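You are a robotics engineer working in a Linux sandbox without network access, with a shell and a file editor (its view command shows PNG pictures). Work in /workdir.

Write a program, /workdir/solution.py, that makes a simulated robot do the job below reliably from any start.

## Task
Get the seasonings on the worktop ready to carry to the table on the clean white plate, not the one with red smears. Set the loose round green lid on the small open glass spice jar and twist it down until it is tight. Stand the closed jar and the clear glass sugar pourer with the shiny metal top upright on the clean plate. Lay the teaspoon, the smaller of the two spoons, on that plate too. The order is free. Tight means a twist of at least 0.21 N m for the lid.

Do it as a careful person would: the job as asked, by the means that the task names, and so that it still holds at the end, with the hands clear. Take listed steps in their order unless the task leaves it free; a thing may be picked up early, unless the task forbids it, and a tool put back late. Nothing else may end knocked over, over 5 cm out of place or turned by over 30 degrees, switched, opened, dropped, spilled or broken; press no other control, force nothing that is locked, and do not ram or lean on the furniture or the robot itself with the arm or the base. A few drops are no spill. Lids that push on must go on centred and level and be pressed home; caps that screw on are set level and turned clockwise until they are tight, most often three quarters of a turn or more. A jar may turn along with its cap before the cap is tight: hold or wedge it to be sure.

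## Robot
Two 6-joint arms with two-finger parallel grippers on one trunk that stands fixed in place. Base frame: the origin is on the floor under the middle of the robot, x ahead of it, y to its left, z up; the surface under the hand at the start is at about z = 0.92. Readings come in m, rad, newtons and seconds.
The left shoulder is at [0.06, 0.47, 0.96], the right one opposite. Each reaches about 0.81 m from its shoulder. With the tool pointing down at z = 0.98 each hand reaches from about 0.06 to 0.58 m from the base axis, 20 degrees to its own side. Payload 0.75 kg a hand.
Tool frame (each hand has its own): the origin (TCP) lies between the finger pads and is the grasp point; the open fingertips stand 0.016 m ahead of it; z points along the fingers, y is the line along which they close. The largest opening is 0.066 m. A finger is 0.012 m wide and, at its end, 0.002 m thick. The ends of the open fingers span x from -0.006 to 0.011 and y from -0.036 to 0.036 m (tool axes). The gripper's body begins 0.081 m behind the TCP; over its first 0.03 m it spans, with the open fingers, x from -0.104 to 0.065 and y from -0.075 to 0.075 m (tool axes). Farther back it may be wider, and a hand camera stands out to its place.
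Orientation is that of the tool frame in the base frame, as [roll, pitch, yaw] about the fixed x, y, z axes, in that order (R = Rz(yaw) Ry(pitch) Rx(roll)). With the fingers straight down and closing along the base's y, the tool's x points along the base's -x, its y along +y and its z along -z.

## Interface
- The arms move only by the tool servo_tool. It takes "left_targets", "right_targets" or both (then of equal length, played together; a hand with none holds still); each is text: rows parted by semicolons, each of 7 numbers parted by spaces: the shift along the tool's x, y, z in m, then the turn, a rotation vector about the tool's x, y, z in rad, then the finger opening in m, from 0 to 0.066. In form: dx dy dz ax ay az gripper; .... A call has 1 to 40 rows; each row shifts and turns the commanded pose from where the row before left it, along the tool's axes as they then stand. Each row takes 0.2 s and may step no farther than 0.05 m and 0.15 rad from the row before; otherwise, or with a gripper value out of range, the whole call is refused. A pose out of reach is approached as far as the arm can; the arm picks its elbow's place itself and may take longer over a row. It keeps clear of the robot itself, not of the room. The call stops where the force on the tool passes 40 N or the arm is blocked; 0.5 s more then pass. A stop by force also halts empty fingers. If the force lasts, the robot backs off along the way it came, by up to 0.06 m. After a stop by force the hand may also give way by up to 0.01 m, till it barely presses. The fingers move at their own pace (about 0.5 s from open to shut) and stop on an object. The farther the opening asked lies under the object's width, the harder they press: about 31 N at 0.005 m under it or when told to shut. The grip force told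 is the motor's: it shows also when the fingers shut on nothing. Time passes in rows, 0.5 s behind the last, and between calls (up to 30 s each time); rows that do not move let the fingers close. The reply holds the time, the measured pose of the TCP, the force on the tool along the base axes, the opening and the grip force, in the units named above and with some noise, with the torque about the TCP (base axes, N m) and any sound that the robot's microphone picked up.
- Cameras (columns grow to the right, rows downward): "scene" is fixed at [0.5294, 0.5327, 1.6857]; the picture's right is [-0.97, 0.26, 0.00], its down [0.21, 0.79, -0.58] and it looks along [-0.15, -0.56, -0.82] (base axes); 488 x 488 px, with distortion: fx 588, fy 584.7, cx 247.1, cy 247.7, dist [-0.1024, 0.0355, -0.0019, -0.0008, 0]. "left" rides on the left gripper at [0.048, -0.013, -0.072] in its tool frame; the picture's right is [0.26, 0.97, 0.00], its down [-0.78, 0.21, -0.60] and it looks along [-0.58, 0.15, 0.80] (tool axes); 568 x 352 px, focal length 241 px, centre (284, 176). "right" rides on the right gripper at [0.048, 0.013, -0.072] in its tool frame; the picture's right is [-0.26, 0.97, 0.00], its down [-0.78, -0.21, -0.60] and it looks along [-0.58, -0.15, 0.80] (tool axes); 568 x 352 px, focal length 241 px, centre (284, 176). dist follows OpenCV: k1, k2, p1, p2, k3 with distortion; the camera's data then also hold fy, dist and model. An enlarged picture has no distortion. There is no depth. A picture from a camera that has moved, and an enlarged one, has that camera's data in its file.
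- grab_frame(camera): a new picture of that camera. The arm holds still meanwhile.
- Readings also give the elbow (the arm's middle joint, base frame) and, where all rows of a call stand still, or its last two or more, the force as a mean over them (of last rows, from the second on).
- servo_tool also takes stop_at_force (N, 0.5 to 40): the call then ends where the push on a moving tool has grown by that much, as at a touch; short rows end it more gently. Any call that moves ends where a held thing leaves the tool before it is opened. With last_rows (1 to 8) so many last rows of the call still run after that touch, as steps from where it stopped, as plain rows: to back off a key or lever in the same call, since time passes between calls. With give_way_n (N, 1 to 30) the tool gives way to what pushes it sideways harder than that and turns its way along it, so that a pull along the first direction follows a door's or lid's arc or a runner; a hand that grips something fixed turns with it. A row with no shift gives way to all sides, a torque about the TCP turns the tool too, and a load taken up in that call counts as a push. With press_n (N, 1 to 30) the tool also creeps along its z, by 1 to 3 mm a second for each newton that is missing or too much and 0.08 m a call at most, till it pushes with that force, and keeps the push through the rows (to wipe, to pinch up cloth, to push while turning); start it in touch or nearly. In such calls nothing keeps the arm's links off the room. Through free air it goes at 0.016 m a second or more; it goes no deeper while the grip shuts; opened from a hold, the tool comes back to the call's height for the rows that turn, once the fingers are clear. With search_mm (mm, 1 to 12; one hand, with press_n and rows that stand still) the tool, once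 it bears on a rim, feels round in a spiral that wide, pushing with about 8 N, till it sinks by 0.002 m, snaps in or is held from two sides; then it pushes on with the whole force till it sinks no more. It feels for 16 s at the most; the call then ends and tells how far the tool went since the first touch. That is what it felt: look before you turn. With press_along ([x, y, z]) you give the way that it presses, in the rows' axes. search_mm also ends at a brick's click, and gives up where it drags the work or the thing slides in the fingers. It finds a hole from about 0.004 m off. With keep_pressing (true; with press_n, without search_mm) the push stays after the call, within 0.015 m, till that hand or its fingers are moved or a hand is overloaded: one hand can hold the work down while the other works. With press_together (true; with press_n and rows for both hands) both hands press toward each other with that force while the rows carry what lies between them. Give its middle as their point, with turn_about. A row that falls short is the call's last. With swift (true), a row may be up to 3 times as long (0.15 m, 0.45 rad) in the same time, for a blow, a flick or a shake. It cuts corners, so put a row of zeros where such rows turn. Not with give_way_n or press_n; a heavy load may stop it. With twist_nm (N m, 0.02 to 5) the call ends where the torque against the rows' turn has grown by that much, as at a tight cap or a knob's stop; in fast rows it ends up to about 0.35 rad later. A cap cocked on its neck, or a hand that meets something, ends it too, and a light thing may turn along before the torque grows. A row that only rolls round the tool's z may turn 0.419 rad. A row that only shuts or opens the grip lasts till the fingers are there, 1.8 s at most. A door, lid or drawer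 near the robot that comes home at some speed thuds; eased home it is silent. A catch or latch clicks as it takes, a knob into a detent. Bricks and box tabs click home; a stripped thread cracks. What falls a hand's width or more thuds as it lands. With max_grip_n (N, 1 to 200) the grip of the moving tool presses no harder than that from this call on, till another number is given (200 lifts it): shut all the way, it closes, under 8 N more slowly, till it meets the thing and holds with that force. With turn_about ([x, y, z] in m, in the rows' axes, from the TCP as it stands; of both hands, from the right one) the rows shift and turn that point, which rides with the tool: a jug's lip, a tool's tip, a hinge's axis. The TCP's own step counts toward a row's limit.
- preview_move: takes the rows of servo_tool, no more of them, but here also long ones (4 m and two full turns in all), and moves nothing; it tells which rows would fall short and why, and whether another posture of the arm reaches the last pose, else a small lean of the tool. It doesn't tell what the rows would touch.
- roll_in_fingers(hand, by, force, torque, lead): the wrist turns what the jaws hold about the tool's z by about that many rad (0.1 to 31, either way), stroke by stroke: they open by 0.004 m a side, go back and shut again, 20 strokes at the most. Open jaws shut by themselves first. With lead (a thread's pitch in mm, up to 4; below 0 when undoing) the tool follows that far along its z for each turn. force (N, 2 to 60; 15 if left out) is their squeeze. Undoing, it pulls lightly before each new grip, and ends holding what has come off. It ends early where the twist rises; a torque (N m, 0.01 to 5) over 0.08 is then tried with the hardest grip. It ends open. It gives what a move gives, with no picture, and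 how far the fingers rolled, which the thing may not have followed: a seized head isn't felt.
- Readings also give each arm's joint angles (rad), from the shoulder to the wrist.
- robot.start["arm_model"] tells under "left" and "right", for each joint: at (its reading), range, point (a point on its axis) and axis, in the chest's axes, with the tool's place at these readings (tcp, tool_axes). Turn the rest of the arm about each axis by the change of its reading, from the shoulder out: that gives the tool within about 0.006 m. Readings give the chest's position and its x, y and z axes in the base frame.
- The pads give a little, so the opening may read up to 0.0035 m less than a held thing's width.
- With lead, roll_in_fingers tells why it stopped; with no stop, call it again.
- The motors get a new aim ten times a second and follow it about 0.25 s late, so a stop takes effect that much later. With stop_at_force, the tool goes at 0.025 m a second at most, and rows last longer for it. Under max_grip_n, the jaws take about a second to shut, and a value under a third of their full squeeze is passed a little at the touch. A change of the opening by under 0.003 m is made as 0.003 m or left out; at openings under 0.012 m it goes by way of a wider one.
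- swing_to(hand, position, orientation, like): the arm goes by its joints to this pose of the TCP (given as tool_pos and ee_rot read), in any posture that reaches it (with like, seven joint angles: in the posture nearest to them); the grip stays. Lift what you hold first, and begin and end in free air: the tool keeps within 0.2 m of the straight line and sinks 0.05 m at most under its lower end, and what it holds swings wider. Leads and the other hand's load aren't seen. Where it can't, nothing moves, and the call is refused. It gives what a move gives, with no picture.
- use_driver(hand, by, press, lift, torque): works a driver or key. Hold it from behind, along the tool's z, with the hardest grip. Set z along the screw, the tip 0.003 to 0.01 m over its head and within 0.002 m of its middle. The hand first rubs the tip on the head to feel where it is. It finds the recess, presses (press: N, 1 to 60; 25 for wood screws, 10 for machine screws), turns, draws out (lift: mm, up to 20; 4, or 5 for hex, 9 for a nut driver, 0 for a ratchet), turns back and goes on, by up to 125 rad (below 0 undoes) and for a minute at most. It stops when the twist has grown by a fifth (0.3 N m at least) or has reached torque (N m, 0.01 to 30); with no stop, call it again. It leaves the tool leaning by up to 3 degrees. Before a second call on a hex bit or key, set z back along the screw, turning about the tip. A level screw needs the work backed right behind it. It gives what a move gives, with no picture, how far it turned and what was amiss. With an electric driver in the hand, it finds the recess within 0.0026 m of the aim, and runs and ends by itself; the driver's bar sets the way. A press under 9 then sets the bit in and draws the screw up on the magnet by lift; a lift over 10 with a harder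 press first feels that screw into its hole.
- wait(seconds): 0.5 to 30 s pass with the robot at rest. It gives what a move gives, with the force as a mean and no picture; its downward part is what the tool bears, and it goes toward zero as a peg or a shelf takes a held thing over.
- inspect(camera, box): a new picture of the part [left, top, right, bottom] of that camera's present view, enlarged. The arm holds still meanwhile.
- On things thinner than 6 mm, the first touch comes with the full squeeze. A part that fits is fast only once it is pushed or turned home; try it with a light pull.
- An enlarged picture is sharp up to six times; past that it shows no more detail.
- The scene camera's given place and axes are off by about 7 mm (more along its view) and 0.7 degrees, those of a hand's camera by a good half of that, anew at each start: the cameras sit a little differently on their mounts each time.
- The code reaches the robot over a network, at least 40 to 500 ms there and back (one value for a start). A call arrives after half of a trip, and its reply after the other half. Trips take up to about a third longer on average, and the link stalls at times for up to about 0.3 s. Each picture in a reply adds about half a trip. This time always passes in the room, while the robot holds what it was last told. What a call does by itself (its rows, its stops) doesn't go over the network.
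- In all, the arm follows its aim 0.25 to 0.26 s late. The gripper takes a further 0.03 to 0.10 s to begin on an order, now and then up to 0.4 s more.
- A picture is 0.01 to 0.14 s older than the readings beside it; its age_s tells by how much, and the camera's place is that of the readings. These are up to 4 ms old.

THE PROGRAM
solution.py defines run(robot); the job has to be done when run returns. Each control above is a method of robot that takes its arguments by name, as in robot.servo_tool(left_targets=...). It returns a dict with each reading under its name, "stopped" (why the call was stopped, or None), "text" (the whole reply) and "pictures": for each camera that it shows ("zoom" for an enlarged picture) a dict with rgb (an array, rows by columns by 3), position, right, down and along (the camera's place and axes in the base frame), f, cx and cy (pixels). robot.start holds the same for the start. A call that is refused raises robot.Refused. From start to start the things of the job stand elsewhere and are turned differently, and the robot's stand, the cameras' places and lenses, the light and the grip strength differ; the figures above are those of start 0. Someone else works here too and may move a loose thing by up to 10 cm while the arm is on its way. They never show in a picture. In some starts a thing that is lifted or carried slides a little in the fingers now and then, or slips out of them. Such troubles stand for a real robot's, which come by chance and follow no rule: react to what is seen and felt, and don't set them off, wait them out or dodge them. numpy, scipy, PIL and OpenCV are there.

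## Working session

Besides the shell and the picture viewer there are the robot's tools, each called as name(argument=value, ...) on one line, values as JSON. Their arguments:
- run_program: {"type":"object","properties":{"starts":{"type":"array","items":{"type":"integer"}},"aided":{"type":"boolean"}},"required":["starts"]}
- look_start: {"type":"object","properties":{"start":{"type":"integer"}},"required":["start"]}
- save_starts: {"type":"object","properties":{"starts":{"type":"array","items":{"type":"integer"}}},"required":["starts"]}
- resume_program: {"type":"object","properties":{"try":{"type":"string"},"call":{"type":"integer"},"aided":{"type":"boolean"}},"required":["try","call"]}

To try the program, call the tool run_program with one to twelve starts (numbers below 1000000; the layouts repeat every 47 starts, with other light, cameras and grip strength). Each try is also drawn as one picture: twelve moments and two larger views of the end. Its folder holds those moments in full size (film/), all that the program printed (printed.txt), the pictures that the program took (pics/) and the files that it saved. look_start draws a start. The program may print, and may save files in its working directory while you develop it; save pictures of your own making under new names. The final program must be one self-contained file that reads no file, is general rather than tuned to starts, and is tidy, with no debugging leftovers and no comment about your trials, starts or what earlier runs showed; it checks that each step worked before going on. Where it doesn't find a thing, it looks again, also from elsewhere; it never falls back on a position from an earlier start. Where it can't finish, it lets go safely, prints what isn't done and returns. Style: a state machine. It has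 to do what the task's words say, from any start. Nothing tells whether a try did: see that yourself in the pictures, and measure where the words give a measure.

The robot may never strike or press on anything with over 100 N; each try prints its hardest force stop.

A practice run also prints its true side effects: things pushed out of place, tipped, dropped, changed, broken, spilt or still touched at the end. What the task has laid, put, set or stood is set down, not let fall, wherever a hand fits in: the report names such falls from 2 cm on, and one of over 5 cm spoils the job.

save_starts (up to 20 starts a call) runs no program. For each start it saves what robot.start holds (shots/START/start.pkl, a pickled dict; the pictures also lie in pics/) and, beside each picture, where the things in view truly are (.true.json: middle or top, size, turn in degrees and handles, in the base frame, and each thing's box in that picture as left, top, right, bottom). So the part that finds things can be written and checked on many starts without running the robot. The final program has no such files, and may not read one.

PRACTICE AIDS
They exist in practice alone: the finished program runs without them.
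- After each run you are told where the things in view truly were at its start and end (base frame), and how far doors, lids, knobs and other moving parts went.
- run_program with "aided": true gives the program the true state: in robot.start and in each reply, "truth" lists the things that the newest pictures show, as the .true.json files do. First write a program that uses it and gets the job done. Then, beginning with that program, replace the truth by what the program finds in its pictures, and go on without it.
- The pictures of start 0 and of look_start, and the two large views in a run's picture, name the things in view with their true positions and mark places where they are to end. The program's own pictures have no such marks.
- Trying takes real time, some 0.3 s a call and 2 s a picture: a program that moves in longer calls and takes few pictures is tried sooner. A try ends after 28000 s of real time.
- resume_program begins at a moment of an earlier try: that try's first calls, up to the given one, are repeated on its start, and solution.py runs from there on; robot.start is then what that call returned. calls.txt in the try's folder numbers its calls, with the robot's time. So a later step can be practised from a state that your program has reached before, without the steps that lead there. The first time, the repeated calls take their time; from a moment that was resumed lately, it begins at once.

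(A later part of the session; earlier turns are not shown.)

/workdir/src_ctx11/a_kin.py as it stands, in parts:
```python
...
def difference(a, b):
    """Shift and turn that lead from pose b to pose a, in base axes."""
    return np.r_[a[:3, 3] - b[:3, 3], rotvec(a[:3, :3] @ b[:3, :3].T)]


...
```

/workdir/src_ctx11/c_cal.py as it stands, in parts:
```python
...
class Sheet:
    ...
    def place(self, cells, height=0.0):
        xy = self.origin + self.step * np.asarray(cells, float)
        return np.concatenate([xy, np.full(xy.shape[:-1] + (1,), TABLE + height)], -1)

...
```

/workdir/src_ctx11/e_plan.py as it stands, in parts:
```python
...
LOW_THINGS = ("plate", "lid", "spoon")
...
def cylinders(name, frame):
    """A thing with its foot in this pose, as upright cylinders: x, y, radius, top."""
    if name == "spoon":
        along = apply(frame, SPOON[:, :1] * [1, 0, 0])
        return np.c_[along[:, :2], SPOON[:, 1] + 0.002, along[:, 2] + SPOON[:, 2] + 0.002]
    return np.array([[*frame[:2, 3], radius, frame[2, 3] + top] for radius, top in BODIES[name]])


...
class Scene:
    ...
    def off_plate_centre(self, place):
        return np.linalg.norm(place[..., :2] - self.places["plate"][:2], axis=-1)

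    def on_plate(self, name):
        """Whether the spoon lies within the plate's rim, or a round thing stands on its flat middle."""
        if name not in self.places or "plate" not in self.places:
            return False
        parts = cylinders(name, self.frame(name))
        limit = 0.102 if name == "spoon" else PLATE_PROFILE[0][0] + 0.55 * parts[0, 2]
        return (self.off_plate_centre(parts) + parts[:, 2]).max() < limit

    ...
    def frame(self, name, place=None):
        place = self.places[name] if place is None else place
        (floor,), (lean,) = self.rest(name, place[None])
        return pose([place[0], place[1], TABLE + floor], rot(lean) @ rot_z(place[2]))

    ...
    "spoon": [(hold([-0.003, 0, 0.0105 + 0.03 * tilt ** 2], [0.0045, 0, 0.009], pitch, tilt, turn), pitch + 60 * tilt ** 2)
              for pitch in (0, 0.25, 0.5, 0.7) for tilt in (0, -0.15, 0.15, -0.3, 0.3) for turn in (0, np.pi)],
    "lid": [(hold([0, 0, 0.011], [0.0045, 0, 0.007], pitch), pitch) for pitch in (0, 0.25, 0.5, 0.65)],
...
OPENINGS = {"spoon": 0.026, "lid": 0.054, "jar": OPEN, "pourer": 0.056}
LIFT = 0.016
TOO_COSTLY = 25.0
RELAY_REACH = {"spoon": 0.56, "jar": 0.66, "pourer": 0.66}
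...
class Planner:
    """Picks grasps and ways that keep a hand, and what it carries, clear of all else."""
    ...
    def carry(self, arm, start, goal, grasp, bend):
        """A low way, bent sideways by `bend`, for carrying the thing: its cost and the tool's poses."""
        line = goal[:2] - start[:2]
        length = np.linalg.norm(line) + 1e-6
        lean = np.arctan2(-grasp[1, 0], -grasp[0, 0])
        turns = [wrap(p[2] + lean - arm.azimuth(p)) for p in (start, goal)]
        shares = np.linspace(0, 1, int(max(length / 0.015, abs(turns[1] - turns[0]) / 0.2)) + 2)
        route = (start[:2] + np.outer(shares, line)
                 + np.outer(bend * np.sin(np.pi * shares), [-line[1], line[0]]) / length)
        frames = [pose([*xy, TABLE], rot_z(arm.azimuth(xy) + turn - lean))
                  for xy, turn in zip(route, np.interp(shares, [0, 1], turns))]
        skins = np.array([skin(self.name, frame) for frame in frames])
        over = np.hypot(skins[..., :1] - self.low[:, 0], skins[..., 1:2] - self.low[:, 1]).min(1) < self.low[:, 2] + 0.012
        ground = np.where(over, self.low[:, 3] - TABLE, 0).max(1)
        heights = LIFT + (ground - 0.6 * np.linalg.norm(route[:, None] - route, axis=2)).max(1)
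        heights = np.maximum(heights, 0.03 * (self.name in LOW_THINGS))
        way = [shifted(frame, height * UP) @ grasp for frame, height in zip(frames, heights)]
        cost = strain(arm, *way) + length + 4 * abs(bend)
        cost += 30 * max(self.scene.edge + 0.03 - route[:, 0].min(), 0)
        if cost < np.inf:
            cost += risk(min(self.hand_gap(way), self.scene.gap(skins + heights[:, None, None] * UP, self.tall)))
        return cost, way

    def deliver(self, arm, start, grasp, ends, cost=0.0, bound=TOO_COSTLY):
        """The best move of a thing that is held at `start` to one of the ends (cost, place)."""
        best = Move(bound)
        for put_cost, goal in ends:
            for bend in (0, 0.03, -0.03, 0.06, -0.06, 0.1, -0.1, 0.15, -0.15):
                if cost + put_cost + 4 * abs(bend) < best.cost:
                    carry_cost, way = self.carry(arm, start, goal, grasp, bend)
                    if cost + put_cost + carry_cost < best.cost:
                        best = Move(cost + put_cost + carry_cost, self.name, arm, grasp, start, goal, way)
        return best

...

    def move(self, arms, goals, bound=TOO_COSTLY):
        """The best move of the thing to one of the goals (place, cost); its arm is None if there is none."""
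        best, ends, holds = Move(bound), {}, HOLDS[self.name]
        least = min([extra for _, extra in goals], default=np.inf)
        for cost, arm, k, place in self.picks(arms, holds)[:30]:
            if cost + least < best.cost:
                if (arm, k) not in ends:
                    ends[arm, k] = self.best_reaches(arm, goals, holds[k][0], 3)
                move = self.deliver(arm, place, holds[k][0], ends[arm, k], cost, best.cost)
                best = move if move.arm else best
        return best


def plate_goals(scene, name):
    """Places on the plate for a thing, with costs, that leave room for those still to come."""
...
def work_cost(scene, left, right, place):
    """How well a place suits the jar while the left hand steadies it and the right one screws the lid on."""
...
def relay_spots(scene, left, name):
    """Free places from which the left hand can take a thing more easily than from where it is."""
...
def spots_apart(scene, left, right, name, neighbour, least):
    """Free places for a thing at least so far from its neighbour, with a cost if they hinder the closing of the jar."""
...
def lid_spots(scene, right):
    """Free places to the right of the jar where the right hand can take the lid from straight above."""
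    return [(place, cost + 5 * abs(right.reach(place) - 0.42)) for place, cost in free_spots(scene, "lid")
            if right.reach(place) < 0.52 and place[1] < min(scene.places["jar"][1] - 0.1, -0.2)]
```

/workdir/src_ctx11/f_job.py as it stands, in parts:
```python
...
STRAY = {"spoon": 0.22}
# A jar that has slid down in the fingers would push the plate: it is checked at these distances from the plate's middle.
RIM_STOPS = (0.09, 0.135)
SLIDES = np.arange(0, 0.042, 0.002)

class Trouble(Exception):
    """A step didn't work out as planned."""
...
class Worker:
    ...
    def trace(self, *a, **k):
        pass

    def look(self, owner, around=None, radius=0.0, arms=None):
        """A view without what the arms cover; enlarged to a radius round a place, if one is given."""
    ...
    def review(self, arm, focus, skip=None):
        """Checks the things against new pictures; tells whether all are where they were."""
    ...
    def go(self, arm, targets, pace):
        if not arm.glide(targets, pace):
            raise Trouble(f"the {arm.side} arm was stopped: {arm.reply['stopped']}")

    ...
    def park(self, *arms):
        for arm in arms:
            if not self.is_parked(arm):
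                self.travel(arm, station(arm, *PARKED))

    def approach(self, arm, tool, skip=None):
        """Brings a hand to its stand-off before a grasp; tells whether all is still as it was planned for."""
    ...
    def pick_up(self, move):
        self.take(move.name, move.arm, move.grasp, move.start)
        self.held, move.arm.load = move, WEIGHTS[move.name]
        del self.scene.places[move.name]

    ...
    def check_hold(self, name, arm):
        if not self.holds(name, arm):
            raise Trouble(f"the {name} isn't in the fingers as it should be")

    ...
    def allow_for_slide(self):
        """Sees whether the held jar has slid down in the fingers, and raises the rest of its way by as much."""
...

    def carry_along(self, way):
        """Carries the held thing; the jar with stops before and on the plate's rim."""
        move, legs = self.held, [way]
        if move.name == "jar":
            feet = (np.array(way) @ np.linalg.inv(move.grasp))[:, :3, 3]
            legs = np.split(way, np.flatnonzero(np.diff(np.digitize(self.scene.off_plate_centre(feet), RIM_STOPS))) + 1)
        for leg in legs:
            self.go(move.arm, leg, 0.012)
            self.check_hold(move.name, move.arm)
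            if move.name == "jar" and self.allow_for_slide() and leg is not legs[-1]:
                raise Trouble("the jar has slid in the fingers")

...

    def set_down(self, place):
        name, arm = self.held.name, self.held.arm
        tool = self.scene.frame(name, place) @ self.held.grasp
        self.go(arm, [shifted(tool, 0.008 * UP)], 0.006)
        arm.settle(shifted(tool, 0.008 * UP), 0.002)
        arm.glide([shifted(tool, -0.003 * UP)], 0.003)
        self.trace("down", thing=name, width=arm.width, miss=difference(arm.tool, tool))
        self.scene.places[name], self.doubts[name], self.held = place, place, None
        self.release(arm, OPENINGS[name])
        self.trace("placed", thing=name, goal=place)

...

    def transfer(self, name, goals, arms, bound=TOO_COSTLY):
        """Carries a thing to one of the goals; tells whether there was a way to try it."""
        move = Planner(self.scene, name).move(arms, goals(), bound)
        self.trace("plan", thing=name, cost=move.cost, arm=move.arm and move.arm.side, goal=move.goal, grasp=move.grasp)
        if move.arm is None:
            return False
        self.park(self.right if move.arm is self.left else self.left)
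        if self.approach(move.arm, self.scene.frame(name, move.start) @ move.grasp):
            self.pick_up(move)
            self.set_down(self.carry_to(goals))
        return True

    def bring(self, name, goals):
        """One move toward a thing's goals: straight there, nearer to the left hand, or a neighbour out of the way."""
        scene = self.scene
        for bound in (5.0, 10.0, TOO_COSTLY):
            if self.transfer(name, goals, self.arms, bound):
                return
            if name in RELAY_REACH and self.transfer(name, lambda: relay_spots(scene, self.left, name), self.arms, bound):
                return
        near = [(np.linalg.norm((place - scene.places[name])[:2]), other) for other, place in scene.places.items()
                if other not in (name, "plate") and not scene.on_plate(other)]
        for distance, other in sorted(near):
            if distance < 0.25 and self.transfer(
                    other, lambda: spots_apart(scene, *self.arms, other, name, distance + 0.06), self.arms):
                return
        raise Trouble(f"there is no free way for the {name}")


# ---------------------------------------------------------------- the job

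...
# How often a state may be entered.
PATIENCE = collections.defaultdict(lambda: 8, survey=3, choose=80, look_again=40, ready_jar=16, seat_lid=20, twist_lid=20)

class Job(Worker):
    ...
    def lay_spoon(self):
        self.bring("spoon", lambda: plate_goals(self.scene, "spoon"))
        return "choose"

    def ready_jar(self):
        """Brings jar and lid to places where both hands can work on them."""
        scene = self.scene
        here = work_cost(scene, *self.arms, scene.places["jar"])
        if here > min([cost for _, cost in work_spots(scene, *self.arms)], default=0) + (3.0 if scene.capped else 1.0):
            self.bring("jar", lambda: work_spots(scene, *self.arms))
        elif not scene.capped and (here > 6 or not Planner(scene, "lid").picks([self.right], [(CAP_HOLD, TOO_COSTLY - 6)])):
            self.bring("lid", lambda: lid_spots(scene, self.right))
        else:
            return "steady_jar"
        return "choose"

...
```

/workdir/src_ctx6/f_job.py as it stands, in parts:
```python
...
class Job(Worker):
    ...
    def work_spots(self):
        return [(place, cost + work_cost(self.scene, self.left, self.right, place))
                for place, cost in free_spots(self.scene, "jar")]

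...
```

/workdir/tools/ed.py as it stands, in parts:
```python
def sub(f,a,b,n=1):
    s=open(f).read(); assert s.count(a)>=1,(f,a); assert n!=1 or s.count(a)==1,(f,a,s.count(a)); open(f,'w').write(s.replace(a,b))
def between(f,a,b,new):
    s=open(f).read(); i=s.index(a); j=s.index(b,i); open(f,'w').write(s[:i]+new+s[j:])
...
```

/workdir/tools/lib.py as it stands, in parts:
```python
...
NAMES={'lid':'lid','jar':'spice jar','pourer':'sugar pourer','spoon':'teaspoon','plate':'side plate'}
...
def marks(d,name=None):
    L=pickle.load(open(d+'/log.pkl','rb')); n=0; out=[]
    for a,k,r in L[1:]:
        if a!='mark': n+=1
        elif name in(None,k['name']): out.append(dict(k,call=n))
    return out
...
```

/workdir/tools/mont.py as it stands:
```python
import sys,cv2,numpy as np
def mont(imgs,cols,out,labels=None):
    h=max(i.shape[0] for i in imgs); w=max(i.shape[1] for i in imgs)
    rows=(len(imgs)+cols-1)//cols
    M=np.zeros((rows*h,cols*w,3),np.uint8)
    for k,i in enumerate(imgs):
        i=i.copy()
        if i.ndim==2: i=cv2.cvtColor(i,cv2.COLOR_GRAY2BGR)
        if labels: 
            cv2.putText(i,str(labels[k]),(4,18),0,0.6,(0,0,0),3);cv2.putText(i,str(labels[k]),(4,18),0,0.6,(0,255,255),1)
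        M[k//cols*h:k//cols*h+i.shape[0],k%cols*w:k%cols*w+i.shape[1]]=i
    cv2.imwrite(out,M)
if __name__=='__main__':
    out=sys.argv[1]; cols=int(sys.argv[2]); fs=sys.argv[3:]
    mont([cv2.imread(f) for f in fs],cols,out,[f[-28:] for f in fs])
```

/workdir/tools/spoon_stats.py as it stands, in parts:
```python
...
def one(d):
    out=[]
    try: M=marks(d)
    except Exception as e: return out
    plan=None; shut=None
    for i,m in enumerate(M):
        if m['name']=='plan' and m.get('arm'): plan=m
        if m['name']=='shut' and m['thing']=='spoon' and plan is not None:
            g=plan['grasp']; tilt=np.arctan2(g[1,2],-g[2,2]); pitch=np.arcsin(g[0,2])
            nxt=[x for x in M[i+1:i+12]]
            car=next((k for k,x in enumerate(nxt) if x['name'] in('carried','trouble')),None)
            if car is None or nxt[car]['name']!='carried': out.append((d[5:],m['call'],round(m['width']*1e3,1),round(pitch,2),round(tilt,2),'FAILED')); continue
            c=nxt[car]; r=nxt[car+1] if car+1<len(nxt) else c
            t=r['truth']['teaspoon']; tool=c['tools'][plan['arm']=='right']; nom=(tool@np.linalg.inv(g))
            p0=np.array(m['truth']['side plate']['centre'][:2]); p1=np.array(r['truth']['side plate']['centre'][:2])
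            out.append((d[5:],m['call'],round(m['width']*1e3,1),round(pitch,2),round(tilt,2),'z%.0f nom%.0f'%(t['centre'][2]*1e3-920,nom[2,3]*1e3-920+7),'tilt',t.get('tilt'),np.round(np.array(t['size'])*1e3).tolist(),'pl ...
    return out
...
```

```bash
cd /workdir && awk '{print $1,"w"$3,"p"$4,"t"$5,$6,$7,"T"$9,"pl"$NF}' /tmp/ss.txt | sed 's/_start/_/' | paste - - - | cut -c1-200
```

```text
022_24 w5.4 p-0.0 t0.0 z39 nom37 T1 pl0	024_37 w5.2 p0.0 t0.0 z44 nom44 T3 pl0	027_38 w5.3 p0.0 t0.0 z44 nom42 T2 pl0
028_0 w5.0 p0.0 t0.0 FAILED  T plFAILED	028_13 w5.3 p-0.0 t0.0 z38 nom38 T2 pl0	028_2 w5.1 p-0.0 t0.0 z47 nom44 T16 pl0
028_21 w4.4 p-0.0 t0.0 z43 nom44 T13 pl4	028_21 w5.5 p-0.0 t0.0 z46 nom45 T17 pl0	028_22 w4.9 p0.0 t0.0 z39 nom43 T18 pl0
031_0 w5.0 p0.0 t0.0 FAILED  T plFAILED	031_0 w3.4 p-0.0 t0.0 z50 nom43 T7 pl0	031_13 w0.0 p-0.0 t0.0 FAILED  T plFAILED
031_13 w5.0 p0.0 t0.0 FAILED  T plFAILED	031_13 w5.3 p-0.0 t0.0 z44 nom44 T1 pl0	031_2 w0.0 p0.0 t0.0 FAILED  T plFAILED
031_2 w4.6 p-0.0 t0.0 z45 nom45 T87 pl1	031_30 w4.9 p-0.0 t0.0 z45 nom44 T6 pl1	031_5 w4.8 p-0.0 t0.0 z36 nom42 T5 pl1
034_117 w5.1 p-0.0 t0.0 z38 nom37 T0 pl0	034_118 w5.0 p-0.0 t0.0 z38 nom37 T1 pl0	034_119 w5.3 p0.0 t0.0 z45 nom44 T4 pl0
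034_123 w5.0 p-0.0 t0.0 z44 nom43 T13 pl0	035_124 w5.3 p0.0 t0.0 z39 nom38 T1 pl0	036_128 w4.8 p-0.0 t0.0 z45 nom44 T3 pl0
036_132 w5.0 p0.0 t0.0 z43 nom43 T2 pl0	048_77 w5.0 p0.0 t0.0 z38 nom37 T0 pl0	054_7003 w5.1 p0.0 t0.0 z43 nom43 T0 pl0
054_7027 w5.2 p-0.0 t0.0 z38 nom38 T0 pl0	022_23 w5.3 p-0.25 t0.0 z39 nom37 T0 pl0	022_23 w5.3 p0.25 t0.0 z44 nom43 T0 pl0
022_24 w5.0 p0.25 t0.0 z44 nom44 T2 pl0	024_32 w5.2 p-0.25 t0.0 z42 nom42 T1 pl0	024_33 w5.1 p0.25 t0.0 z39 nom39 T2 pl0
024_33 w5.4 p-0.25 t0.0 z43 nom43 T1 pl0	024_34 w0.0 p-0.25 t0.0 FAILED  T plFAILED	027_35 w5.3 p-0.25 t0.0 z45 nom43 T1 pl0
028_0 w0.0 p0.25 t0.0 FAILED  T plFAILED	028_13 w5.3 p0.25 t0.0 FAILED  T plFAILED	031_13 w5.3 p-0.25 t0.0 z38 nom38 T19 pl0
032_100 w5.0 p0.25 t0.0 z40 nom39 T1 pl0	032_100 w5.4 p-0.25 t0.0 z45 nom44 T0 pl0	032_103 w5.1 p-0.25 t0.0 z42 nom41 T6 pl0
032_104 w5.0 p0.25 t0.0 FAILED  T plFAILED	032_104 w5.0 p0.25 t0.0 z45 nom44 T15 pl0	033_110 w5.3 p-0.25 t0.0 z39 nom38 T1 pl0
033_110 w5.3 p0.25 t0.0 z42 nom43 T5 pl0	034_117 w5.1 p0.25 t0.0 z39 nom43 T10 pl0	034_118 w5.0 p0.25 t0.0 z46 nom44 T2 pl0
035_119 w5.3 p0.25 t0.0 z45 nom43 T0 pl0	035_124 w0.0 p-0.25 t0.0 FAILED  T plFAILED	035_126 w5.3 p-0.25 t0.0 z43 nom43 T2 pl0
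035_25 w4.9 p0.25 t0.0 z46 nom44 T1 pl0	036_127 w5.0 p0.25 t0.0 z37 nom38 T3 pl0	036_128 w5.0 p-0.25 t0.0 z39 nom38 T2 pl0
036_128 w5.3 p0.25 t0.0 FAILED  T plFAILED	036_129 w5.2 p-0.25 t0.0 z44 nom43 T2 pl0	036_130 w5.1 p-0.25 t0.0 z38 nom39 T1 pl0
036_130 w5.1 p0.25 t0.0 z45 nom44 T1 pl0	036_131 w5.3 p0.25 t0.0 z45 nom44 T2 pl0	048_77 w5.4 p-0.25 t0.0 z45 nom46 T1 pl0
048_81 w5.5 p-0.25 t0.0 z37 nom37 T0 pl0	048_81 w5.1 p0.25 t0.0 z45 nom44 T3 pl0	048_93 w0.0 p0.25 t0.0 FAILED  T plFAILED
050_140 w5.0 p0.25 t0.0 z42 nom45 T14 pl0	050_93 w5.1 p0.25 t0.0 z45 nom43 T3 pl0	053_6079 w5.3 p-0.25 t0.0 z38 nom37 T1 pl0
053_6079 w5.3 p0.25 t0.0 z45 nom44 T1 pl0	054_7027 w5.2 p0.25 t0.0 z46 nom45 T1 pl0	054_7037 w0.0 p-0.25 t0.0 FAILED  T plFAILED
054_7040 w5.2 p0.25 t0.0 z45 nom43 T0 pl0	022_27 w5.1 p0.5 t0.0 z41 nom40 T4 pl0	022_28 w5.4 p-0.5 t0.0 z44 nom45 T1 pl0
022_29 w0.0 p-0.5 t0.0 FAILED  T plFAILED	022_29 w5.1 p-0.5 t0.0 z43 nom41 T18 pl0	022_31 w5.1 p0.5 t0.0 z45 nom44 T1 pl0
024_3 w5.1 p0.5 t0.0 z39 nom38 T4 pl0	024_3 w5.3 p-0.5 t0.0 z46 nom45 T15 pl0	027_39 w5.1 p0.5 t0.0 z44 nom43 T1 pl0
027_7 w5.0 p-0.5 t0.0 z44 nom41 T14 pl0	028_2 w5.3 p0.5 t0.0 FAILED  T plFAILED	028_21 w5.1 p0.5 t0.0 FAILED  T plFAILED
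031_2 w5.3 p0.5 t0.0 FAILED  T plFAILED	031_21 w5.1 p0.5 t0.0 FAILED  T plFAILED	031_21 w5.1 p0.5 t0.0 z45 nom44 T4 pl0
031_5 w5.1 p-0.5 t0.0 FAILED  T plFAILED	032_105 w5.4 p-0.5 t0.0 z44 nom44 T1 pl0	033_108 w5.1 p0.5 t0.0 z45 nom44 T1 pl0
033_113 w5.3 p0.5 t0.0 FAILED  T plFAILED	034_121 w5.2 p0.5 t0.0 z43 nom43 T0 pl0	034_123 w5.6 p-0.5 t0.0 FAILED  T plFAILED
035_123 w5.6 p-0.5 t0.0 z44 nom42 T1 pl0	035_124 w5.3 p-0.5 t0.0 z44 nom43 T13 pl0	035_125 w4.9 p0.5 t0.0 z41 nom42 T1 pl0
036_127 w5.3 p-0.5 t0.0 z42 nom43 T0 pl0	039_46 w5.0 p0.5 t0.0 z44 nom44 T7 pl0	039_5027 w5.3 p0.5 t0.0 z44 nom43 T1 pl0
048_50 w5.0 p0.5 t0.0 z38 nom38 T4 pl0	048_50 w5.3 p-0.5 t0.0 z45 nom43 T0 pl0	048_76 w5.4 p-0.5 t0.0 z42 nom42 T1 pl0
050_187 w5.0 p0.5 t0.0 z44 nom44 T0 pl0	050_73 w5.1 p0.5 t0.0 z46 nom44 T1 pl0	050_78 w0.0 p0.5 t0.0 FAILED  T plFAILED
050_97 w5.0 p0.5 t0.0 z37 nom37 T1 pl0	050_97 w5.1 p-0.5 t0.0 z45 nom44 T2 pl0	053_7006 w0.0 p0.5 t0.0 FAILED  T plFAILED
053_7008 w5.5 p-0.5 t0.0 z45 nom45 T3 pl0	053_7011 w5.1 p-0.5 t0.0 z47 nom45 T14 pl0	054_7032 w5.3 p-0.5 t0.0 z45 nom43 T1 pl0
024_3 w5.3 p-0.7 t0.0 FAILED  T plFAILED	024_34 w5.2 p0.7 t0.0 z43 nom43 T5 pl0	024_37 w5.2 p-0.7 t0.0 z37 nom37 T4 pl0
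027_36 w5.2 p0.7 t0.0 z44 nom43 T4 pl0	028_22 w5.9 p0.7 t0.0 FAILED  T plFAILED	028_5 w5.4 p-0.7 t0.0 FAILED  T plFAILED
031_30 w5.1 p-0.7 t0.0 FAILED  T plFAILED	033_112 w5.0 p0.7 t0.0 z41 nom42 T4 pl0	033_114 w4.9 p0.7 t0.0 z43 nom42 T3 pl0
034_122 w5.3 p-0.7 t0.0 z42 nom43 T0 pl0	036_130 w0.0 p0.7 t0.0 FAILED  T plFAILED	036_131 w5.5 p-0.7 t0.0 z37 nom36 T1 pl0
048_93 w4.8 p0.7 t0.0 z45 nom44 T19 pl0	050_78 w5.0 p0.7 t0.0 z44 nom44 T10 pl0	053_7007 w5.1 p0.7 t0.0 z44 nom44 T0 pl0
054_7010 w5.5 p-0.7 t0.0 z45 nom44 T2 pl365	054_7040 w5.2 p-0.7 t0.0 z37 nom37 T1 pl0	033_109 w4.9 p-0.0 t0.15 z45 nom44 T3 pl0
034_119 w4.8 p-0.0 t0.15 z39 nom37 T2 pl0	035_119 w5.0 p-0.0 t0.15 z40 nom38 T1 pl0	035_25 w4.9 p-0.0 t0.15 z38 nom37 T1 pl0
033_113 w5.5 p-0.25 t-0.15 z42 nom41 T6 pl0	053_7004 w4.8 p0.7 t-0.15 z42 nom43 T4 pl0	053_7006 w5.1 p0.7 t-0.15 z43 nom43 T11 pl0
054_7037 w4.8 p0.7 t0.15 z43 nom43 T15 pl0	032_101 w4.8 p-0.5 t0.3 z44 nom42 T70 pl0	054_7010 w2.0 p-0.5 t0.3 z39 nom42 T75 pl90
024_8 w4.7 p-0.7 t0.3 z48 nom45 T71 pl0	027_12 w5.0 p0.7 t0.3 z45 nom46 T12 pl0	032_102 w1.7 p-0.7 t0.3 z47 nom45 T69 pl0
048_55 w2.0 p-0.7 t0.3 z49 nom44 T69 pl0	053_7011 w0.0 p-0.7 t0.3 FAILED  T plFAILED	
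```

```bash
cd /workdir && python3 - <<'E'
import re
s=open('tools/spoon_stats.py').read()
s=s.replace("np.round(np.array(t['size'])*1e3).tolist()","'%.0f/%.0f'%(1e3*(t['handles'][0][2]-t['centre'][2]),1e3*np.linalg.norm(np.subtract(t['handles'][0],t['centre'])))")
open('tools/spoon_stats.py','w').write(s)
E
python3 tools/spoon_stats.py 22 > /tmp/ss.txt 2>&1; grep -v FAILED /tmp/ss.txt | awk '$9>4{print $1,"w"$3,"p"$4,"t"$5,$6,$7,"T"$9,"h"$10}' | sed 's/_start/_/' | paste - - - | cut -c1-200; echo; grep -v FAILED /tmp/ss.txt | awk '$9<=4{print $10}' | sort | uniq -c | paste - - - - - - - -
```

```text
028_2 w5.1 p-0.0 t0.0 z47 nom44 T16 h2/20	028_21 w4.4 p-0.0 t0.0 z43 nom44 T13 h-1/19	028_21 w5.5 p-0.0 t0.0 z46 nom45 T17 h2/20
028_22 w4.9 p0.0 t0.0 z39 nom43 T18 h-2/20	031_0 w3.4 p-0.0 t0.0 z50 nom43 T7 h2/20	031_2 w4.6 p-0.0 t0.0 z45 nom45 T87 h-2/19
031_30 w4.9 p-0.0 t0.0 z45 nom44 T6 h0/19	031_5 w4.8 p-0.0 t0.0 z36 nom42 T5 h-2/20	034_123 w5.0 p-0.0 t0.0 z44 nom43 T13 h0/19
031_13 w5.3 p-0.25 t0.0 z38 nom38 T19 h0/20	032_103 w5.1 p-0.25 t0.0 z42 nom41 T6 h2/20	032_104 w5.0 p0.25 t0.0 z45 nom44 T15 h0/19
033_110 w5.3 p0.25 t0.0 z42 nom43 T5 h1/19	034_117 w5.1 p0.25 t0.0 z39 nom43 T10 h3/19	050_140 w5.0 p0.25 t0.0 z42 nom45 T14 h4/20
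022_29 w5.1 p-0.5 t0.0 z43 nom41 T18 h-1/20	024_3 w5.3 p-0.5 t0.0 z46 nom45 T15 h0/19	027_7 w5.0 p-0.5 t0.0 z44 nom41 T14 h-1/19
035_124 w5.3 p-0.5 t0.0 z44 nom43 T13 h-1/19	039_46 w5.0 p0.5 t0.0 z44 nom44 T7 h2/19	053_7011 w5.1 p-0.5 t0.0 z47 nom45 T14 h-1/19
024_34 w5.2 p0.7 t0.0 z43 nom43 T5 h1/19	048_93 w4.8 p0.7 t0.0 z45 nom44 T19 h0/19	050_78 w5.0 p0.7 t0.0 z44 nom44 T10 h0/19
033_113 w5.5 p-0.25 t-0.15 z42 nom41 T6 h-1/19	053_7006 w5.1 p0.7 t-0.15 z43 nom43 T11 h0/19	054_7037 w4.8 p0.7 t0.15 z43 nom43 T15 h0/19
032_101 w4.8 p-0.5 t0.3 z44 nom42 T70 h-2/19	054_7010 w2.0 p-0.5 t0.3 z39 nom42 T75 h9/19	024_8 w4.7 p-0.7 t0.3 z48 nom45 T71 h-2/19
027_12 w5.0 p0.7 t0.3 z45 nom46 T12 h0/19	032_102 w1.7 p-0.7 t0.3 z47 nom45 T69 h-1/19	048_55 w2.0 p-0.7 t0.3 z49 nom44 T69 h-2/19

     13 -1/19	      3 -1/20	      1 0/18	     41 0/19	     12 0/20	      2 1/18	      6 1/19	
```

```bash
cd /workdir && cat > tools/moved_stats.py <<'E'
exec(open('/workdir/tools/lib.py').read())
from multiprocessing import Pool
def one(d):
    out=[]; M=marks(d); held=None; n=0; prev=None
    for i,m in enumerate(M):
        if m['name']=='carried':
            if held==m['thing']: out.append('%s again %s@%d'%(d[5:],held,m['call']))
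            held=m['thing']
        if m['name'] in('placed','state'): held=None
        if m['name']=='moved':
            t=m['truth'].get(NAMES[m['thing']]); p=m['places'][m['thing']]
            e=np.linalg.norm(np.array(t['centre'][:2])-p[:2])*1e3 if t else -1
            out.append('%s %s@%d held=%s %.2f>%.2f shift %.0f true %.0f'%(d[5:],m['thing'],m['call'],held,m['score'],m['new'],np.linalg.norm(m['shift'][:2]),e))
    return out
D=[d for d in sorted(glob.glob('runs/0*_start*')) if int(d[5:8])>=int(sys.argv[1]) and os.path.exists(d+'/log.pkl')]
with Pool(2) as p: R=[x for r in p.imap(one,D) for x in r]
print(len(D),'runs'); print('\n'.join(R))
E
python3 tools/moved_stats.py 22 | sed 's/_start/_/' | paste - - | cut -c1-200; for r in 034_start123 024_start3; do python3 tools/tr.py runs/$r | grep -A8 "shut spoon" | cut -c1-170 | tail -10; done
```

```text
99 runs	022_28 spoon@54 held=None 0.08>0.86 shift 70 true 72
024_3 spoon@80 held=None 0.00>0.55 shift 85 true 83	024_37 again jar@240
024_37 spoon@243 held=jar 0.04>0.26 shift 64 true 149	024_37 again jar@244
024_37 spoon@247 held=jar 0.19>0.39 shift 22 true 102	027_7 spoon@54 held=None 0.00>0.68 shift 72 true 74
028_0 spoon@190 held=None -0.06>0.49 shift 84 true 143	028_13 jar@54 held=None 0.29>0.46 shift 7 true 2
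028_13 lid@402 held=pourer 0.23>0.56 shift 24 true 8	028_13 lid@441 held=pourer 0.25>0.60 shift 29 true 7
031_30 spoon@88 held=None 0.43>0.59 shift 12 true 11	032_102 spoon@243 held=None 0.09>0.26 shift 11 true 5
033_112 spoon@54 held=None 0.11>0.70 shift 57 true 59	036_127 spoon@82 held=None -0.00>0.85 shift 87 true 84
054_7010 plate@62 held=spoon 0.00>0.45 shift 90 true 89	054_7010 again spoon@63
054_7010 plate@66 held=spoon -0.00>0.46 shift 56 true 56	054_7010 again spoon@67
054_7010 plate@70 held=spoon 0.02>0.39 shift 48 true 48	
--
137 253s shut spoon width=5.0 miss=[ 0.1 -0.3 -0.4 -0.1  0.4 -0.2]
138 255s carried spoon width=5.0 miss=[-1.4  0.1 -0.  -0.1 -0.2  0.3]
143 259s down spoon width=5.0 miss=[ 0.6 -0.1  0.2 -0.1 -0.3  0.3]
145 263s placed spoon goal=[374. 194. 101.] z16 tilt 32
145 263s state look_again
150 269s again spoon score=0.592 shift=[  7.9  -5.6 -90. ] err=[-0.2 -5.6] z16 tilt 32
150 269s state ready_jar
150 269s plan jar cost=1.523 right goal=[ 404. -125.   45.] p0.75
161 282s at grasp jar miss=[ 0.1  0.7 -0.2 -0.   0.3 -0.1] err=[-0.5  1.3]
--
131 260s shut spoon width=5.3 miss=[-1.1 -1.3 -0.5 -0.2 -0.  -0.2]
132 266s carried spoon width=5.1 miss=[-0.8 -1.   2.3  0.2 -0.3  0.3]
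137 272s down spoon width=5.1 miss=[ 1.   0.3  0.1  0.  -0.4  0.3]
139 276s placed spoon goal=[412. 161. 101.] z17 tilt 15
139 276s state look_again
144 283s again spoon score=0.723 shift=[ 0.5 -0.6 16. ] err=[-1.3 -1.8] z17 tilt 15
144 283s state ready_jar
144 283s plan jar cost=2.143 right goal=[ 398. -125.   46.] p0.75
155 302s at grasp jar miss=[ 0.3 -0.5 -0.8  0.5 -0.1 -0.2] err=[-0.6  0.9]
```

```bash
cd /workdir; cat tools/dry.py tools/mc.py; cat tools/ed.py; nproc
```

```text
"""planner dry run on the true layouts"""
exec(open('/workdir/tools/lib.py').read())
import json
def true_scene(s):
    T=start_truth(f'start{s}'); sc=Scene(); sc.places={k:T[k] for k in ("plate","lid","jar","pourer","spoon")}
    off=T['lid'][:2]-[0.43,-0.25]; sc.edge=0.25+off[0]; P=SEARCH.points()[...,:2]-off; tk=np.zeros(SEARCH.shape,bool)
    for x,y,r in [(.605,-.145,.048),(.598,.175,.042),(.55,.198,.015),(.555,.295,.02),(.79,-.07,.1)]: tk|=np.hypot(P[...,0]-x,P[...,1]-y)<r
    lo=(abs(P[...,0]-.565)<.047)&(abs(P[...,1]+.28)<.07); tk|=(P[...,0]>.67)&(P[...,1]>.03); tk|=(P[...,0]>.64)&(P[...,1]<-.3)
    sc.crowding=np.dstack([np.maximum(0.2-SEARCH.step*(ndimage.distance_transform_edt(~t)-1),0) for t in(tk,lo)]).astype(np.float32)
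    return sc
class Dry(Job):
    def __init__(s,n):
        Job.__init__(s,NS(Refused=Trouble,start=pickle.load(open('/workdir/shots/0/start.pkl','rb')))); s.scene=true_scene(n); s.out=[]
    def transfer(s,name,goals,arms,bound=TOO_COSTLY):
        t0=time.time(); m=Planner(s.scene,name).move(arms,goals(),bound)
        if m.arm is None: s.out.append('%s:X(%.0fs)'%(name,time.time()-t0)); return False
        g=m.goal-(s.scene.places['plate'] if s.scene.off_plate_centre(m.goal)<.06 else 0)
        s.out.append('%s:%s %.1f p%.1f (%.3f %.3f) %.0fs'%(name[:3],m.arm.side[0],m.cost,np.arccos(-m.grasp[2,2]),g[0],g[1],time.time()-t0)); s.scene.places[name]=m.goal; return True
    def steady_jar(s):
        pl=Planner(s.scene,'lid'); T=steady_cost(s.scene,s.left,s.scene.places['jar'])[1]; pl.others=np.r_[pl.others,np.insert(apply(T,HAND_POINTS),2,0.005,1)]; pk=pl.picks([s.right],[(CAP_HOLD,0.0)])
        s.out.append('cap %.1f %s'%(work_cost(s.scene,s.left,s.right,s.scene.places['jar']),'%.1f'%pk[0][0] if pk else 'NOLID')); s.tight=s.scene.capped=True; del s.scene.places['lid']; return 'choose'
    def check(s): s.out.append('OK'); return 'finish'
    def let_go(s): pass
    def recover(s): return 'finish'
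if __name__=='__main__':
    for n in map(int,sys.argv[1:]):
        j=Dry(n); j.work('choose'); print(n,' | '.join(j.out),flush=True)
"""planner Monte Carlo: one thing displaced 5-10 cm just before it is first taken"""
src=open('/workdir/tools/dry.py').read().split("if __name__")[0]; exec(src)
class MC(Dry):
    def setup(s,rng,who):
        s.rng,s.who=rng,who
    def nudge(s,name):
        if s.who!=name: return False
        s.who=None; sc=s.scene
        for _ in range(300):
            p=sc.places[name]+s.rng.uniform(.05,.1)*heading(s.rng.uniform(0,7))+(name=='spoon')*s.rng.uniform(-.5,.5)*UP
            cyl=cylinders(name,pose([p[0],p[1],TABLE],rot_z(p[2])))
            g=min(sc.gap(np.array([x,y,TABLE]),sc.solids([name]))-r for x,y,r,_ in cyl)
            if g>.008 and (cyl[:,0]-.6*cyl[:,2]).min()>sc.edge: break
        else: return False
        s.out.append('NUDGE %s->(%.3f %.3f)'%(name,p[0],p[1])); sc.shift(name,p); return True
    def transfer(s,name,goals,arms,bound=TOO_COSTLY):
        if s.nudge(name) or s.nudge('plate'): return True
        return Dry.transfer(s,name,goals,arms,bound)
    def steady_jar(s):
        if s.nudge('jar') or s.nudge('lid'): return 'choose'
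        return Dry.steady_jar(s)
a,b=map(int,sys.argv[1:3])
for seed in range(a,b):
    rng=np.random.default_rng(seed); n=seed%47; j=MC(n); j.setup(rng,sys.argv[3] if len(sys.argv)>3 else THINGS[(seed//47+seed)%5])
    import io
    with contextlib.redirect_stdout(io.StringIO()) as f: j.work('choose')
    print(seed,n,'FAIL' if j.out[-1:]!=['OK'] or 'NOLID' in ' '.join(j.out) else 'ok',' | '.join(j.out),f.getvalue().replace('\n',' '),flush=True)
def sub(f,a,b,n=1):
    s=open(f).read(); assert s.count(a)>=1,(f,a); assert n!=1 or s.count(a)==1,(f,a,s.count(a)); open(f,'w').write(s.replace(a,b))
def between(f,a,b,new):
    s=open(f).read(); i=s.index(a); j=s.index(b,i); open(f,'w').write(s[:i]+new+s[j:])
A,B,C,D,P,F=['/workdir/src/'+n+'.py' for n in('a_kin','b_arm','c_cal','d_find','e_plan','f_job')]
2
```

```bash
cd /workdir && python3 - <<'E'
exec(open('tools/ed.py').read())
sub(P,"for pitch in (0, 0.25, 0.5, 0.7) for tilt in (0, -0.15, 0.15, -0.3, 0.3) for turn in (0, np.pi)],","for pitch in (0, 0.25, 0.5, 0.7) for tilt in (0, -0.15, 0.15) for turn in (0, np.pi)],")
E
(timeout 570 python3 tools/dry.py $(seq 0 2 46) > /tmp/d0.txt 2>&1 &  timeout 570 python3 tools/dry.py $(seq 1 2 46) > /tmp/d1.txt 2>&1; wait); cat /tmp/d0.txt /tmp/d1.txt | sort -n | sed 's/ ([^)]*) [0-9]*s//g; s/spoon:X([0-9]*s) | /x/g; s/[a-z]*:X([0-9]*s) | /./g' | sed 's/| cap.*| OK/OK/' | paste - - | cut -c1-220
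```

```text
0 spo:l 0.7 p0.0 | jar:r 1.1 p0.8 OK	1 spo:l 4.3 p0.7 | jar:r 1.1 p0.8 OK
2 spo:l 2.0 p0.5 | jar:r 1.6 p0.8 OK	3 xspo:r 4.8 p0.5 | spo:l 1.1 p0.5 | jar:r 2.2 p0.8 OK
4 spo:r 4.2 p0.7 | jar:r 2.0 p0.8 OK	5 spo:r 3.5 p0.7 | jar:r 1.2 p0.8 OK
6 xspo:r 2.2 p0.3 | spo:l 0.7 p0.3 | jar:r 1.1 p0.8 OK	7 xxspo:l 8.6 p0.7 | jar:r 2.1 p0.8 OK
8 xxxxxxjar:r 2.7 p0.8 | xspo:r 3.2 p0.5 | spo:l 0.9 p0.3 OK	9 spo:l 0.8 p0.3 | jar:r 1.2 p0.8 OK
10 spo:l 1.1 p0.3 | jar:r 1.5 p0.8 OK	11 spo:l 1.5 p0.5 | jar:r 1.3 p0.8 OK
12 xxxspo:r 5.0 p0.3 | spo:l 0.9 p0.0 | jar:r 2.1 p0.8 OK	13 xspo:r 2.4 p0.3 | spo:l 0.8 p0.0 | jar:r 1.4 p0.8 OK
14 spo:l 1.7 p0.5 | jar:r 1.0 p0.8 OK	15 spo:l 2.1 p0.2 | jar:r 1.1 p0.8 OK
16 xspo:r 2.0 p0.3 | spo:l 1.0 p0.3 | jar:r 1.3 p0.8 OK	17 xspo:r 2.3 p0.0 | spo:l 0.8 p0.3 | jar:r 1.1 p0.8 OK
18 spo:l 1.4 p0.5 | jar:r 1.1 p0.8 OK	19 xspo:r 3.7 p0.5 | spo:l 3.9 p0.3 | jar:r 1.6 p0.8 OK
20 spo:r 2.0 p0.7 | jar:r 1.3 p0.8 OK	21 spo:l 1.7 p0.5 | jar:r 1.0 p0.8 OK
22 spo:l 2.8 p0.7 | jar:r 1.0 p0.8 OK	23 xspo:r 2.3 p0.0 | spo:l 1.0 p0.3 | jar:r 1.4 p0.8 OK
24 xspo:r 2.3 p0.0 | spo:l 1.0 p0.3 | jar:r 1.3 p0.8 OK	25 xspo:r 3.8 p0.7 | spo:l 0.7 p0.3 | jar:r 1.1 p0.8 OK
26 spo:l 1.5 p0.5 | jar:r 1.5 p0.8 OK	27 spo:l 1.3 p0.5 | jar:r 1.5 p0.8 OK
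28 spo:r 4.8 p0.7 | jar:r 1.1 p0.8 OK	29 spo:l 1.1 p0.5 | jar:r 1.5 p0.8 OK
30 spo:l 4.4 p0.7 | jar:r 2.3 p0.8 OK	31 spo:l 1.6 p0.5 | jar:r 1.3 p0.8 OK
32 spo:l 0.8 p0.3 | jar:r 1.4 p0.8 OK	33 xspo:r 2.0 p0.3 | spo:l 0.7 p0.3 | jar:r 1.1 p0.8 OK
34 xspo:r 3.6 p0.3 | spo:l 1.0 p0.3 | jar:r 1.5 p0.8 OK	35 spo:l 1.3 p0.3 | jar:r 1.5 p0.8 OK
36 spo:l 2.5 p0.7 | jar:r 1.0 p0.8 OK	37 xspo:r 3.1 p0.7 | spo:l 1.0 p0.3 | jar:r 1.5 p0.8 OK
38 spo:l 0.6 p0.0 | jar:r 1.4 p0.8 OK	39 spo:r 1.9 p0.7 | jar:r 1.4 p0.8 OK
40 spo:l 0.5 p0.0 | jar:r 1.0 p0.8 OK	41 spo:l 3.1 p0.7 | jar:r 1.1 p0.8 OK
42 spo:l 1.3 p0.5 | jar:r 1.5 p0.8 OK	43 xspo:r 3.2 p0.3 | spo:l 1.0 p0.3 | jar:r 1.3 p0.8 OK
44 spo:l 2.9 p0.5 | jar:r 2.2 p0.8 OK	45 spo:l 2.7 p0.7 | jar:r 1.3 p0.8 OK
46 spo:l 1.4 p0.3 | jar:r 1.1 p0.8 OK	
```

```bash
cd /workdir && python3 - <<'E'
exec(open('tools/ed.py').read())
sub(P,"""        heights = LIFT + (ground - 0.6 * np.linalg.norm(route[:, None] - route, axis=2)).max(1)
        heights = np.maximum(heights, 0.03 * (self.name in LOW_THINGS))
""","""        heights = LIFT + (ground - 0.6 * np.linalg.norm(route[:, None] - route, axis=2)).max(1)
        heights = np.maximum(heights + SPOON_DIP * (self.name == "spoon"), 0.03 * (self.name in LOW_THINGS))
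""")
sub(P,"LIFT = 0.016\n","# Things are carried this high over what they pass, and the spoon higher, as one end of it may dip.\nLIFT, SPOON_DIP = 0.016, 0.01\n")
sub(P,"def deliver(self, arm, start, grasp, ends, cost=0.0, bound=TOO_COSTLY):","def deliver(self, arm, start, grasp, ends, cost, bound):")
sub(P,"def move(self, arms, goals, bound=TOO_COSTLY):","def move(self, arms, goals, bound):")
sub(F,"""# A jar that has slid down in the fingers would push the plate: it is checked at these distances from the plate's middle.
RIM_STOPS = (0.09, 0.135)
""","""# What has slid down in the fingers would push the plate: the hand stops for a look with the jar at these distances
# from the plate's middle, and with the spoon after each such stretch over the plate.
JAR_STOPS, SPOON_STRETCH = (0.09, 0.135), 0.035
""")
between(F,"    def carry_along(self, way):","    def set_down(self, place):",'''    def legs(self, move):
        """A move's way, parted where the hand stops for a look."""
        frames = np.array(move.way) @ np.linalg.inv(move.grasp)
        stages = np.zeros(len(frames))
        if move.name == "jar":
            stages = np.digitize(self.scene.off_plate_centre(frames[:, :3, 3]), JAR_STOPS)
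        elif move.name == "spoon":
            parts = np.array([cylinders("spoon", frame)[:, :2] for frame in frames])
            steps = np.linalg.norm(np.diff(parts, axis=0, prepend=parts[:1]), axis=2).max(1)
            stages = np.cumsum(steps * (self.scene.off_plate_centre(parts).min(1) < 0.11)) // SPOON_STRETCH
        return np.split(move.way, np.flatnonzero(np.diff(stages)) + 1)

    def carry(self):
        """Carries the held thing along its way; at each stop it must still be held, and all else must be in place."""
        move, legs = self.held, self.legs(self.held)
        for leg in legs:
            self.go(move.arm, leg, 0.012)
            self.check_hold(move.name, move.arm)
            if move.name == "jar" and self.allow_for_slide() and leg is not legs[-1]:
                raise Trouble("the jar has slid in the fingers")
            self.trace("carried", thing=move.name, width=move.arm.width, miss=difference(move.arm.tool, leg[-1]))
            if not self.review(move.arm, move.goal):
                raise Trouble(f"something seems to have moved while the {move.name} was carried")

''')
between(F,"    def transfer(self, name, goals, arms, bound=TOO_COSTLY):","# ---------------------------------------------------------------- the job",'''    def transfer(self, name, goals, bound=TOO_COSTLY):
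        """Carries a thing to one of the goals; tells whether there was a way to try it."""
        move = Planner(self.scene, name).move(self.arms, goals, bound)
        self.trace("plan", thing=name, cost=move.cost, arm=move.arm and move.arm.side, goal=move.goal, grasp=move.grasp)
        if move.arm is None:
            return False
        self.park(self.right if move.arm is self.left else self.left)
        if self.approach(move.arm, self.scene.frame(name, move.start) @ move.grasp):
            self.pick_up(move)
            self.carry()
            self.set_down(move.goal)
        return True

    def bring(self, name, goals):
        """One move toward a thing's goals: straight there, nearer to the left hand, or a neighbour out of the way."""
        scene = self.scene
        for bound in (5.0, 10.0, TOO_COSTLY):
            if self.transfer(name, goals, bound):
                return
            if name in RELAY_REACH and self.transfer(name, relay_spots(scene, self.left, name), bound):
                return
        near = [(np.linalg.norm((place - scene.places[name])[:2]), other) for other, place in scene.places.items()
                if other not in (name, "plate") and not scene.on_plate(other)]
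        for distance, other in sorted(near):
            if distance < 0.25 and self.transfer(other, spots_apart(scene, *self.arms, other, name, distance + 0.06)):
                return
        raise Trouble(f"there is no free way for the {name}")


''')
sub(F,'lambda: plate_goals(','plate_goals(',3)
sub(F,'lambda: lid_spots(','lid_spots(')
sub(F,'''        scene = self.scene
        here = work_cost(scene, *self.arms, scene.places["jar"])
        if here > min([cost for _, cost in work_spots(scene, *self.arms)], default=0) + (3.0 if scene.capped else 1.0):
            self.bring("jar", lambda: work_spots(scene, *self.arms))
''','''        scene = self.scene
        here, spots = work_cost(scene, *self.arms, scene.places["jar"]), work_spots(scene, *self.arms)
        if here > min([cost for _, cost in spots], default=0) + (3.0 if scene.capped else 1.0):
            self.bring("jar", spots)
''')
sub(F,"collections.defaultdict(lambda: 8, survey=3, choose=80, look_again=40, ready_jar=16, seat_lid=20, twist_lid=20)","collections.defaultdict(lambda: 12, survey=3, choose=120, look_again=60, recover=24,\n                                   ready_jar=20, seat_lid=24, twist_lid=20)")
sub('tools/dry.py',"def transfer(s,name,goals,arms,bound=TOO_COSTLY):","def transfer(s,name,goals,bound=TOO_COSTLY):")
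sub('tools/dry.py',".move(arms,goals(),bound)",".move(s.arms,goals,bound)")
sub('tools/dry.py',"time.time()-t0)); s.scene.places[name]=m.goal","time.time()-t0)+' L%d'%len(s.legs(m))); s.scene.places[name]=m.goal")
sub('tools/mc.py',"def transfer(s,name,goals,arms,bound=TOO_COSTLY):","def transfer(s,name,goals,bound=TOO_COSTLY):")
sub('tools/mc.py',"Dry.transfer(s,name,goals,arms,bound)","Dry.transfer(s,name,goals,bound)")
E
grep -n "lambda" src/f_job.py; grep -n "carry_to\|carry_along\|RIM_STOPS\|\.transfer\|def transfer" exp/*.py tools/*.py | grep -v snap.py | cut -c1-140
(timeout 570 python3 tools/dry.py $(seq 0 2 46) > /tmp/d0.txt 2>&1 &  timeout 570 python3 tools/dry.py $(seq 1 2 46) > /tmp/d1.txt 2>&1; wait); cat /tmp/d0.txt /tmp/d1.txt | sort -n | sed 's/ ([^)]*) [0-9]*s//g; s/spoon:X([0-9]*s) | /x/g; s/[a-z]*:X([0-9]*s) | /./g' | sed 's/| jar:r [0-9.]* p[0-9.]* L1 | cap.*| OK/OK/' | paste - - - | cut -c1-220
```

```text
91:        places = [near] + best_few(hints(kind, views, near, within, 0.0), lambda p: match(kind, p, views, 0.006)[0])
94:                               lambda p: scene.match(name, p, views, 0.006)[0])
97:            place = refine(place, lambda p, gap: scene.match(name, p, clear, gap)[0], turns)
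100:        return max(fits, key=lambda fit: fit[0] + 0.1 * (fit is fits[0]))
295:PATIENCE = collections.defaultdict(lambda: 12, survey=3, choose=120, look_again=60, recover=24,
375:                                   key=lambda fit: fit[0])
tools/dry.py:14:    def transfer(s,name,goals,bound=TOO_COSTLY):
tools/mc.py:16:    def transfer(s,name,goals,bound=TOO_COSTLY):
tools/mc.py:18:        return Dry.transfer(s,name,goals,bound)
0 spo:l 0.5 p0.0 L6 OK	1 spo:l 4.0 p0.7 L6 OK	2 spo:l 1.9 p0.5 L6 OK
3 xspo:r 4.8 p0.5 L1 | spo:l 0.9 p0.5 L4 OK	4 spo:r 4.1 p0.7 L5 OK	5 spo:r 3.5 p0.5 L5 OK
6 xspo:r 2.2 p0.3 L1 | spo:l 0.5 p0.3 L5 OK	7 xxspo:l 8.4 p0.7 L6 OK	8 xxxxxxjar:r 2.7 p0.8 L1 | xspo:r 3.2 p0.5 L1 | spo:l 0.7 p0.3 L6 | cap 0.6 0.1 | jar:l 2.5 p0.9 L3 | pou:l 2.5 p1.1 L1 | OK
9 spo:l 0.6 p0.3 L4 OK	10 spo:l 0.9 p0.3 L6 OK	11 spo:l 1.3 p0.5 L5 OK
12 xxxspo:r 5.0 p0.3 L1 | spo:l 0.7 p0.0 L7 OK	13 xspo:r 2.4 p0.3 L1 | spo:l 0.7 p0.0 L6 OK	14 spo:l 1.5 p0.5 L7 OK
15 spo:l 2.0 p0.2 L5 OK	16 xspo:r 2.0 p0.3 L1 | spo:l 0.8 p0.3 L6 OK	17 xspo:r 2.3 p0.0 L1 | spo:l 0.6 p0.3 L5 OK
18 spo:l 1.2 p0.5 L6 OK	19 xspo:r 3.7 p0.5 L1 | spo:l 3.9 p0.3 L5 OK	20 spo:r 1.8 p0.7 L6 OK
21 spo:l 1.5 p0.5 L6 OK	22 spo:l 2.7 p0.7 L6 OK	23 spo:l 4.9 p0.7 L5 OK
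24 xspo:r 2.3 p0.0 L1 | spo:l 0.8 p0.3 L6 OK	25 xspo:r 3.8 p0.7 L1 | spo:l 0.6 p0.3 L4 OK	26 spo:l 1.4 p0.5 L6 OK
27 spo:l 1.1 p0.5 L6 OK	28 spo:r 4.7 p0.7 L6 OK	29 spo:l 1.0 p0.5 L5 OK
30 spo:l 4.2 p0.7 L5 OK	31 spo:l 1.4 p0.5 L6 OK	32 spo:l 0.7 p0.3 L5 OK
33 xspo:r 2.0 p0.3 L1 | spo:l 0.6 p0.3 L5 OK	34 xspo:r 3.6 p0.3 L1 | spo:l 0.8 p0.3 L6 OK	35 spo:l 1.3 p0.5 L5 OK
36 spo:l 2.3 p0.7 L5 OK	37 xspo:r 3.1 p0.7 L1 | spo:l 0.8 p0.3 L6 OK	38 spo:l 0.5 p0.0 L7 OK
39 spo:r 1.8 p0.7 L7 OK	40 spo:l 0.4 p0.0 L4 OK	41 spo:l 2.9 p0.7 L5 OK
42 spo:l 1.1 p0.5 L4 OK	43 xspo:r 3.2 p0.3 L1 | spo:l 0.8 p0.3 L6 OK	44 spo:l 2.6 p0.5 L4 OK
45 spo:l 2.5 p0.7 L7 OK	46 spo:l 1.2 p0.3 L6 OK	
```

```bash
cd /workdir && (timeout 575 python3 tools/mc.py 0 94 spoon > /tmp/m0.txt 2>&1 &  timeout 575 python3 tools/mc.py 94 188 spoon > /tmp/m1.txt 2>&1; wait); wc -l /tmp/m0.txt /tmp/m1.txt; grep -h FAIL /tmp/m0.txt /tmp/m1.txt | cut -c1-330; echo; cat /tmp/m0.txt /tmp/m1.txt | grep -o "spo:[lr] [0-9.]*" | awk '{print int($2/3)*3}' | sort -n | uniq -c | paste - - - - - - - - -
```

```text
   94 /tmp/m0.txt
   94 /tmp/m1.txt
  188 total

    195 0	     54 3	      6 6	      1 12					
```

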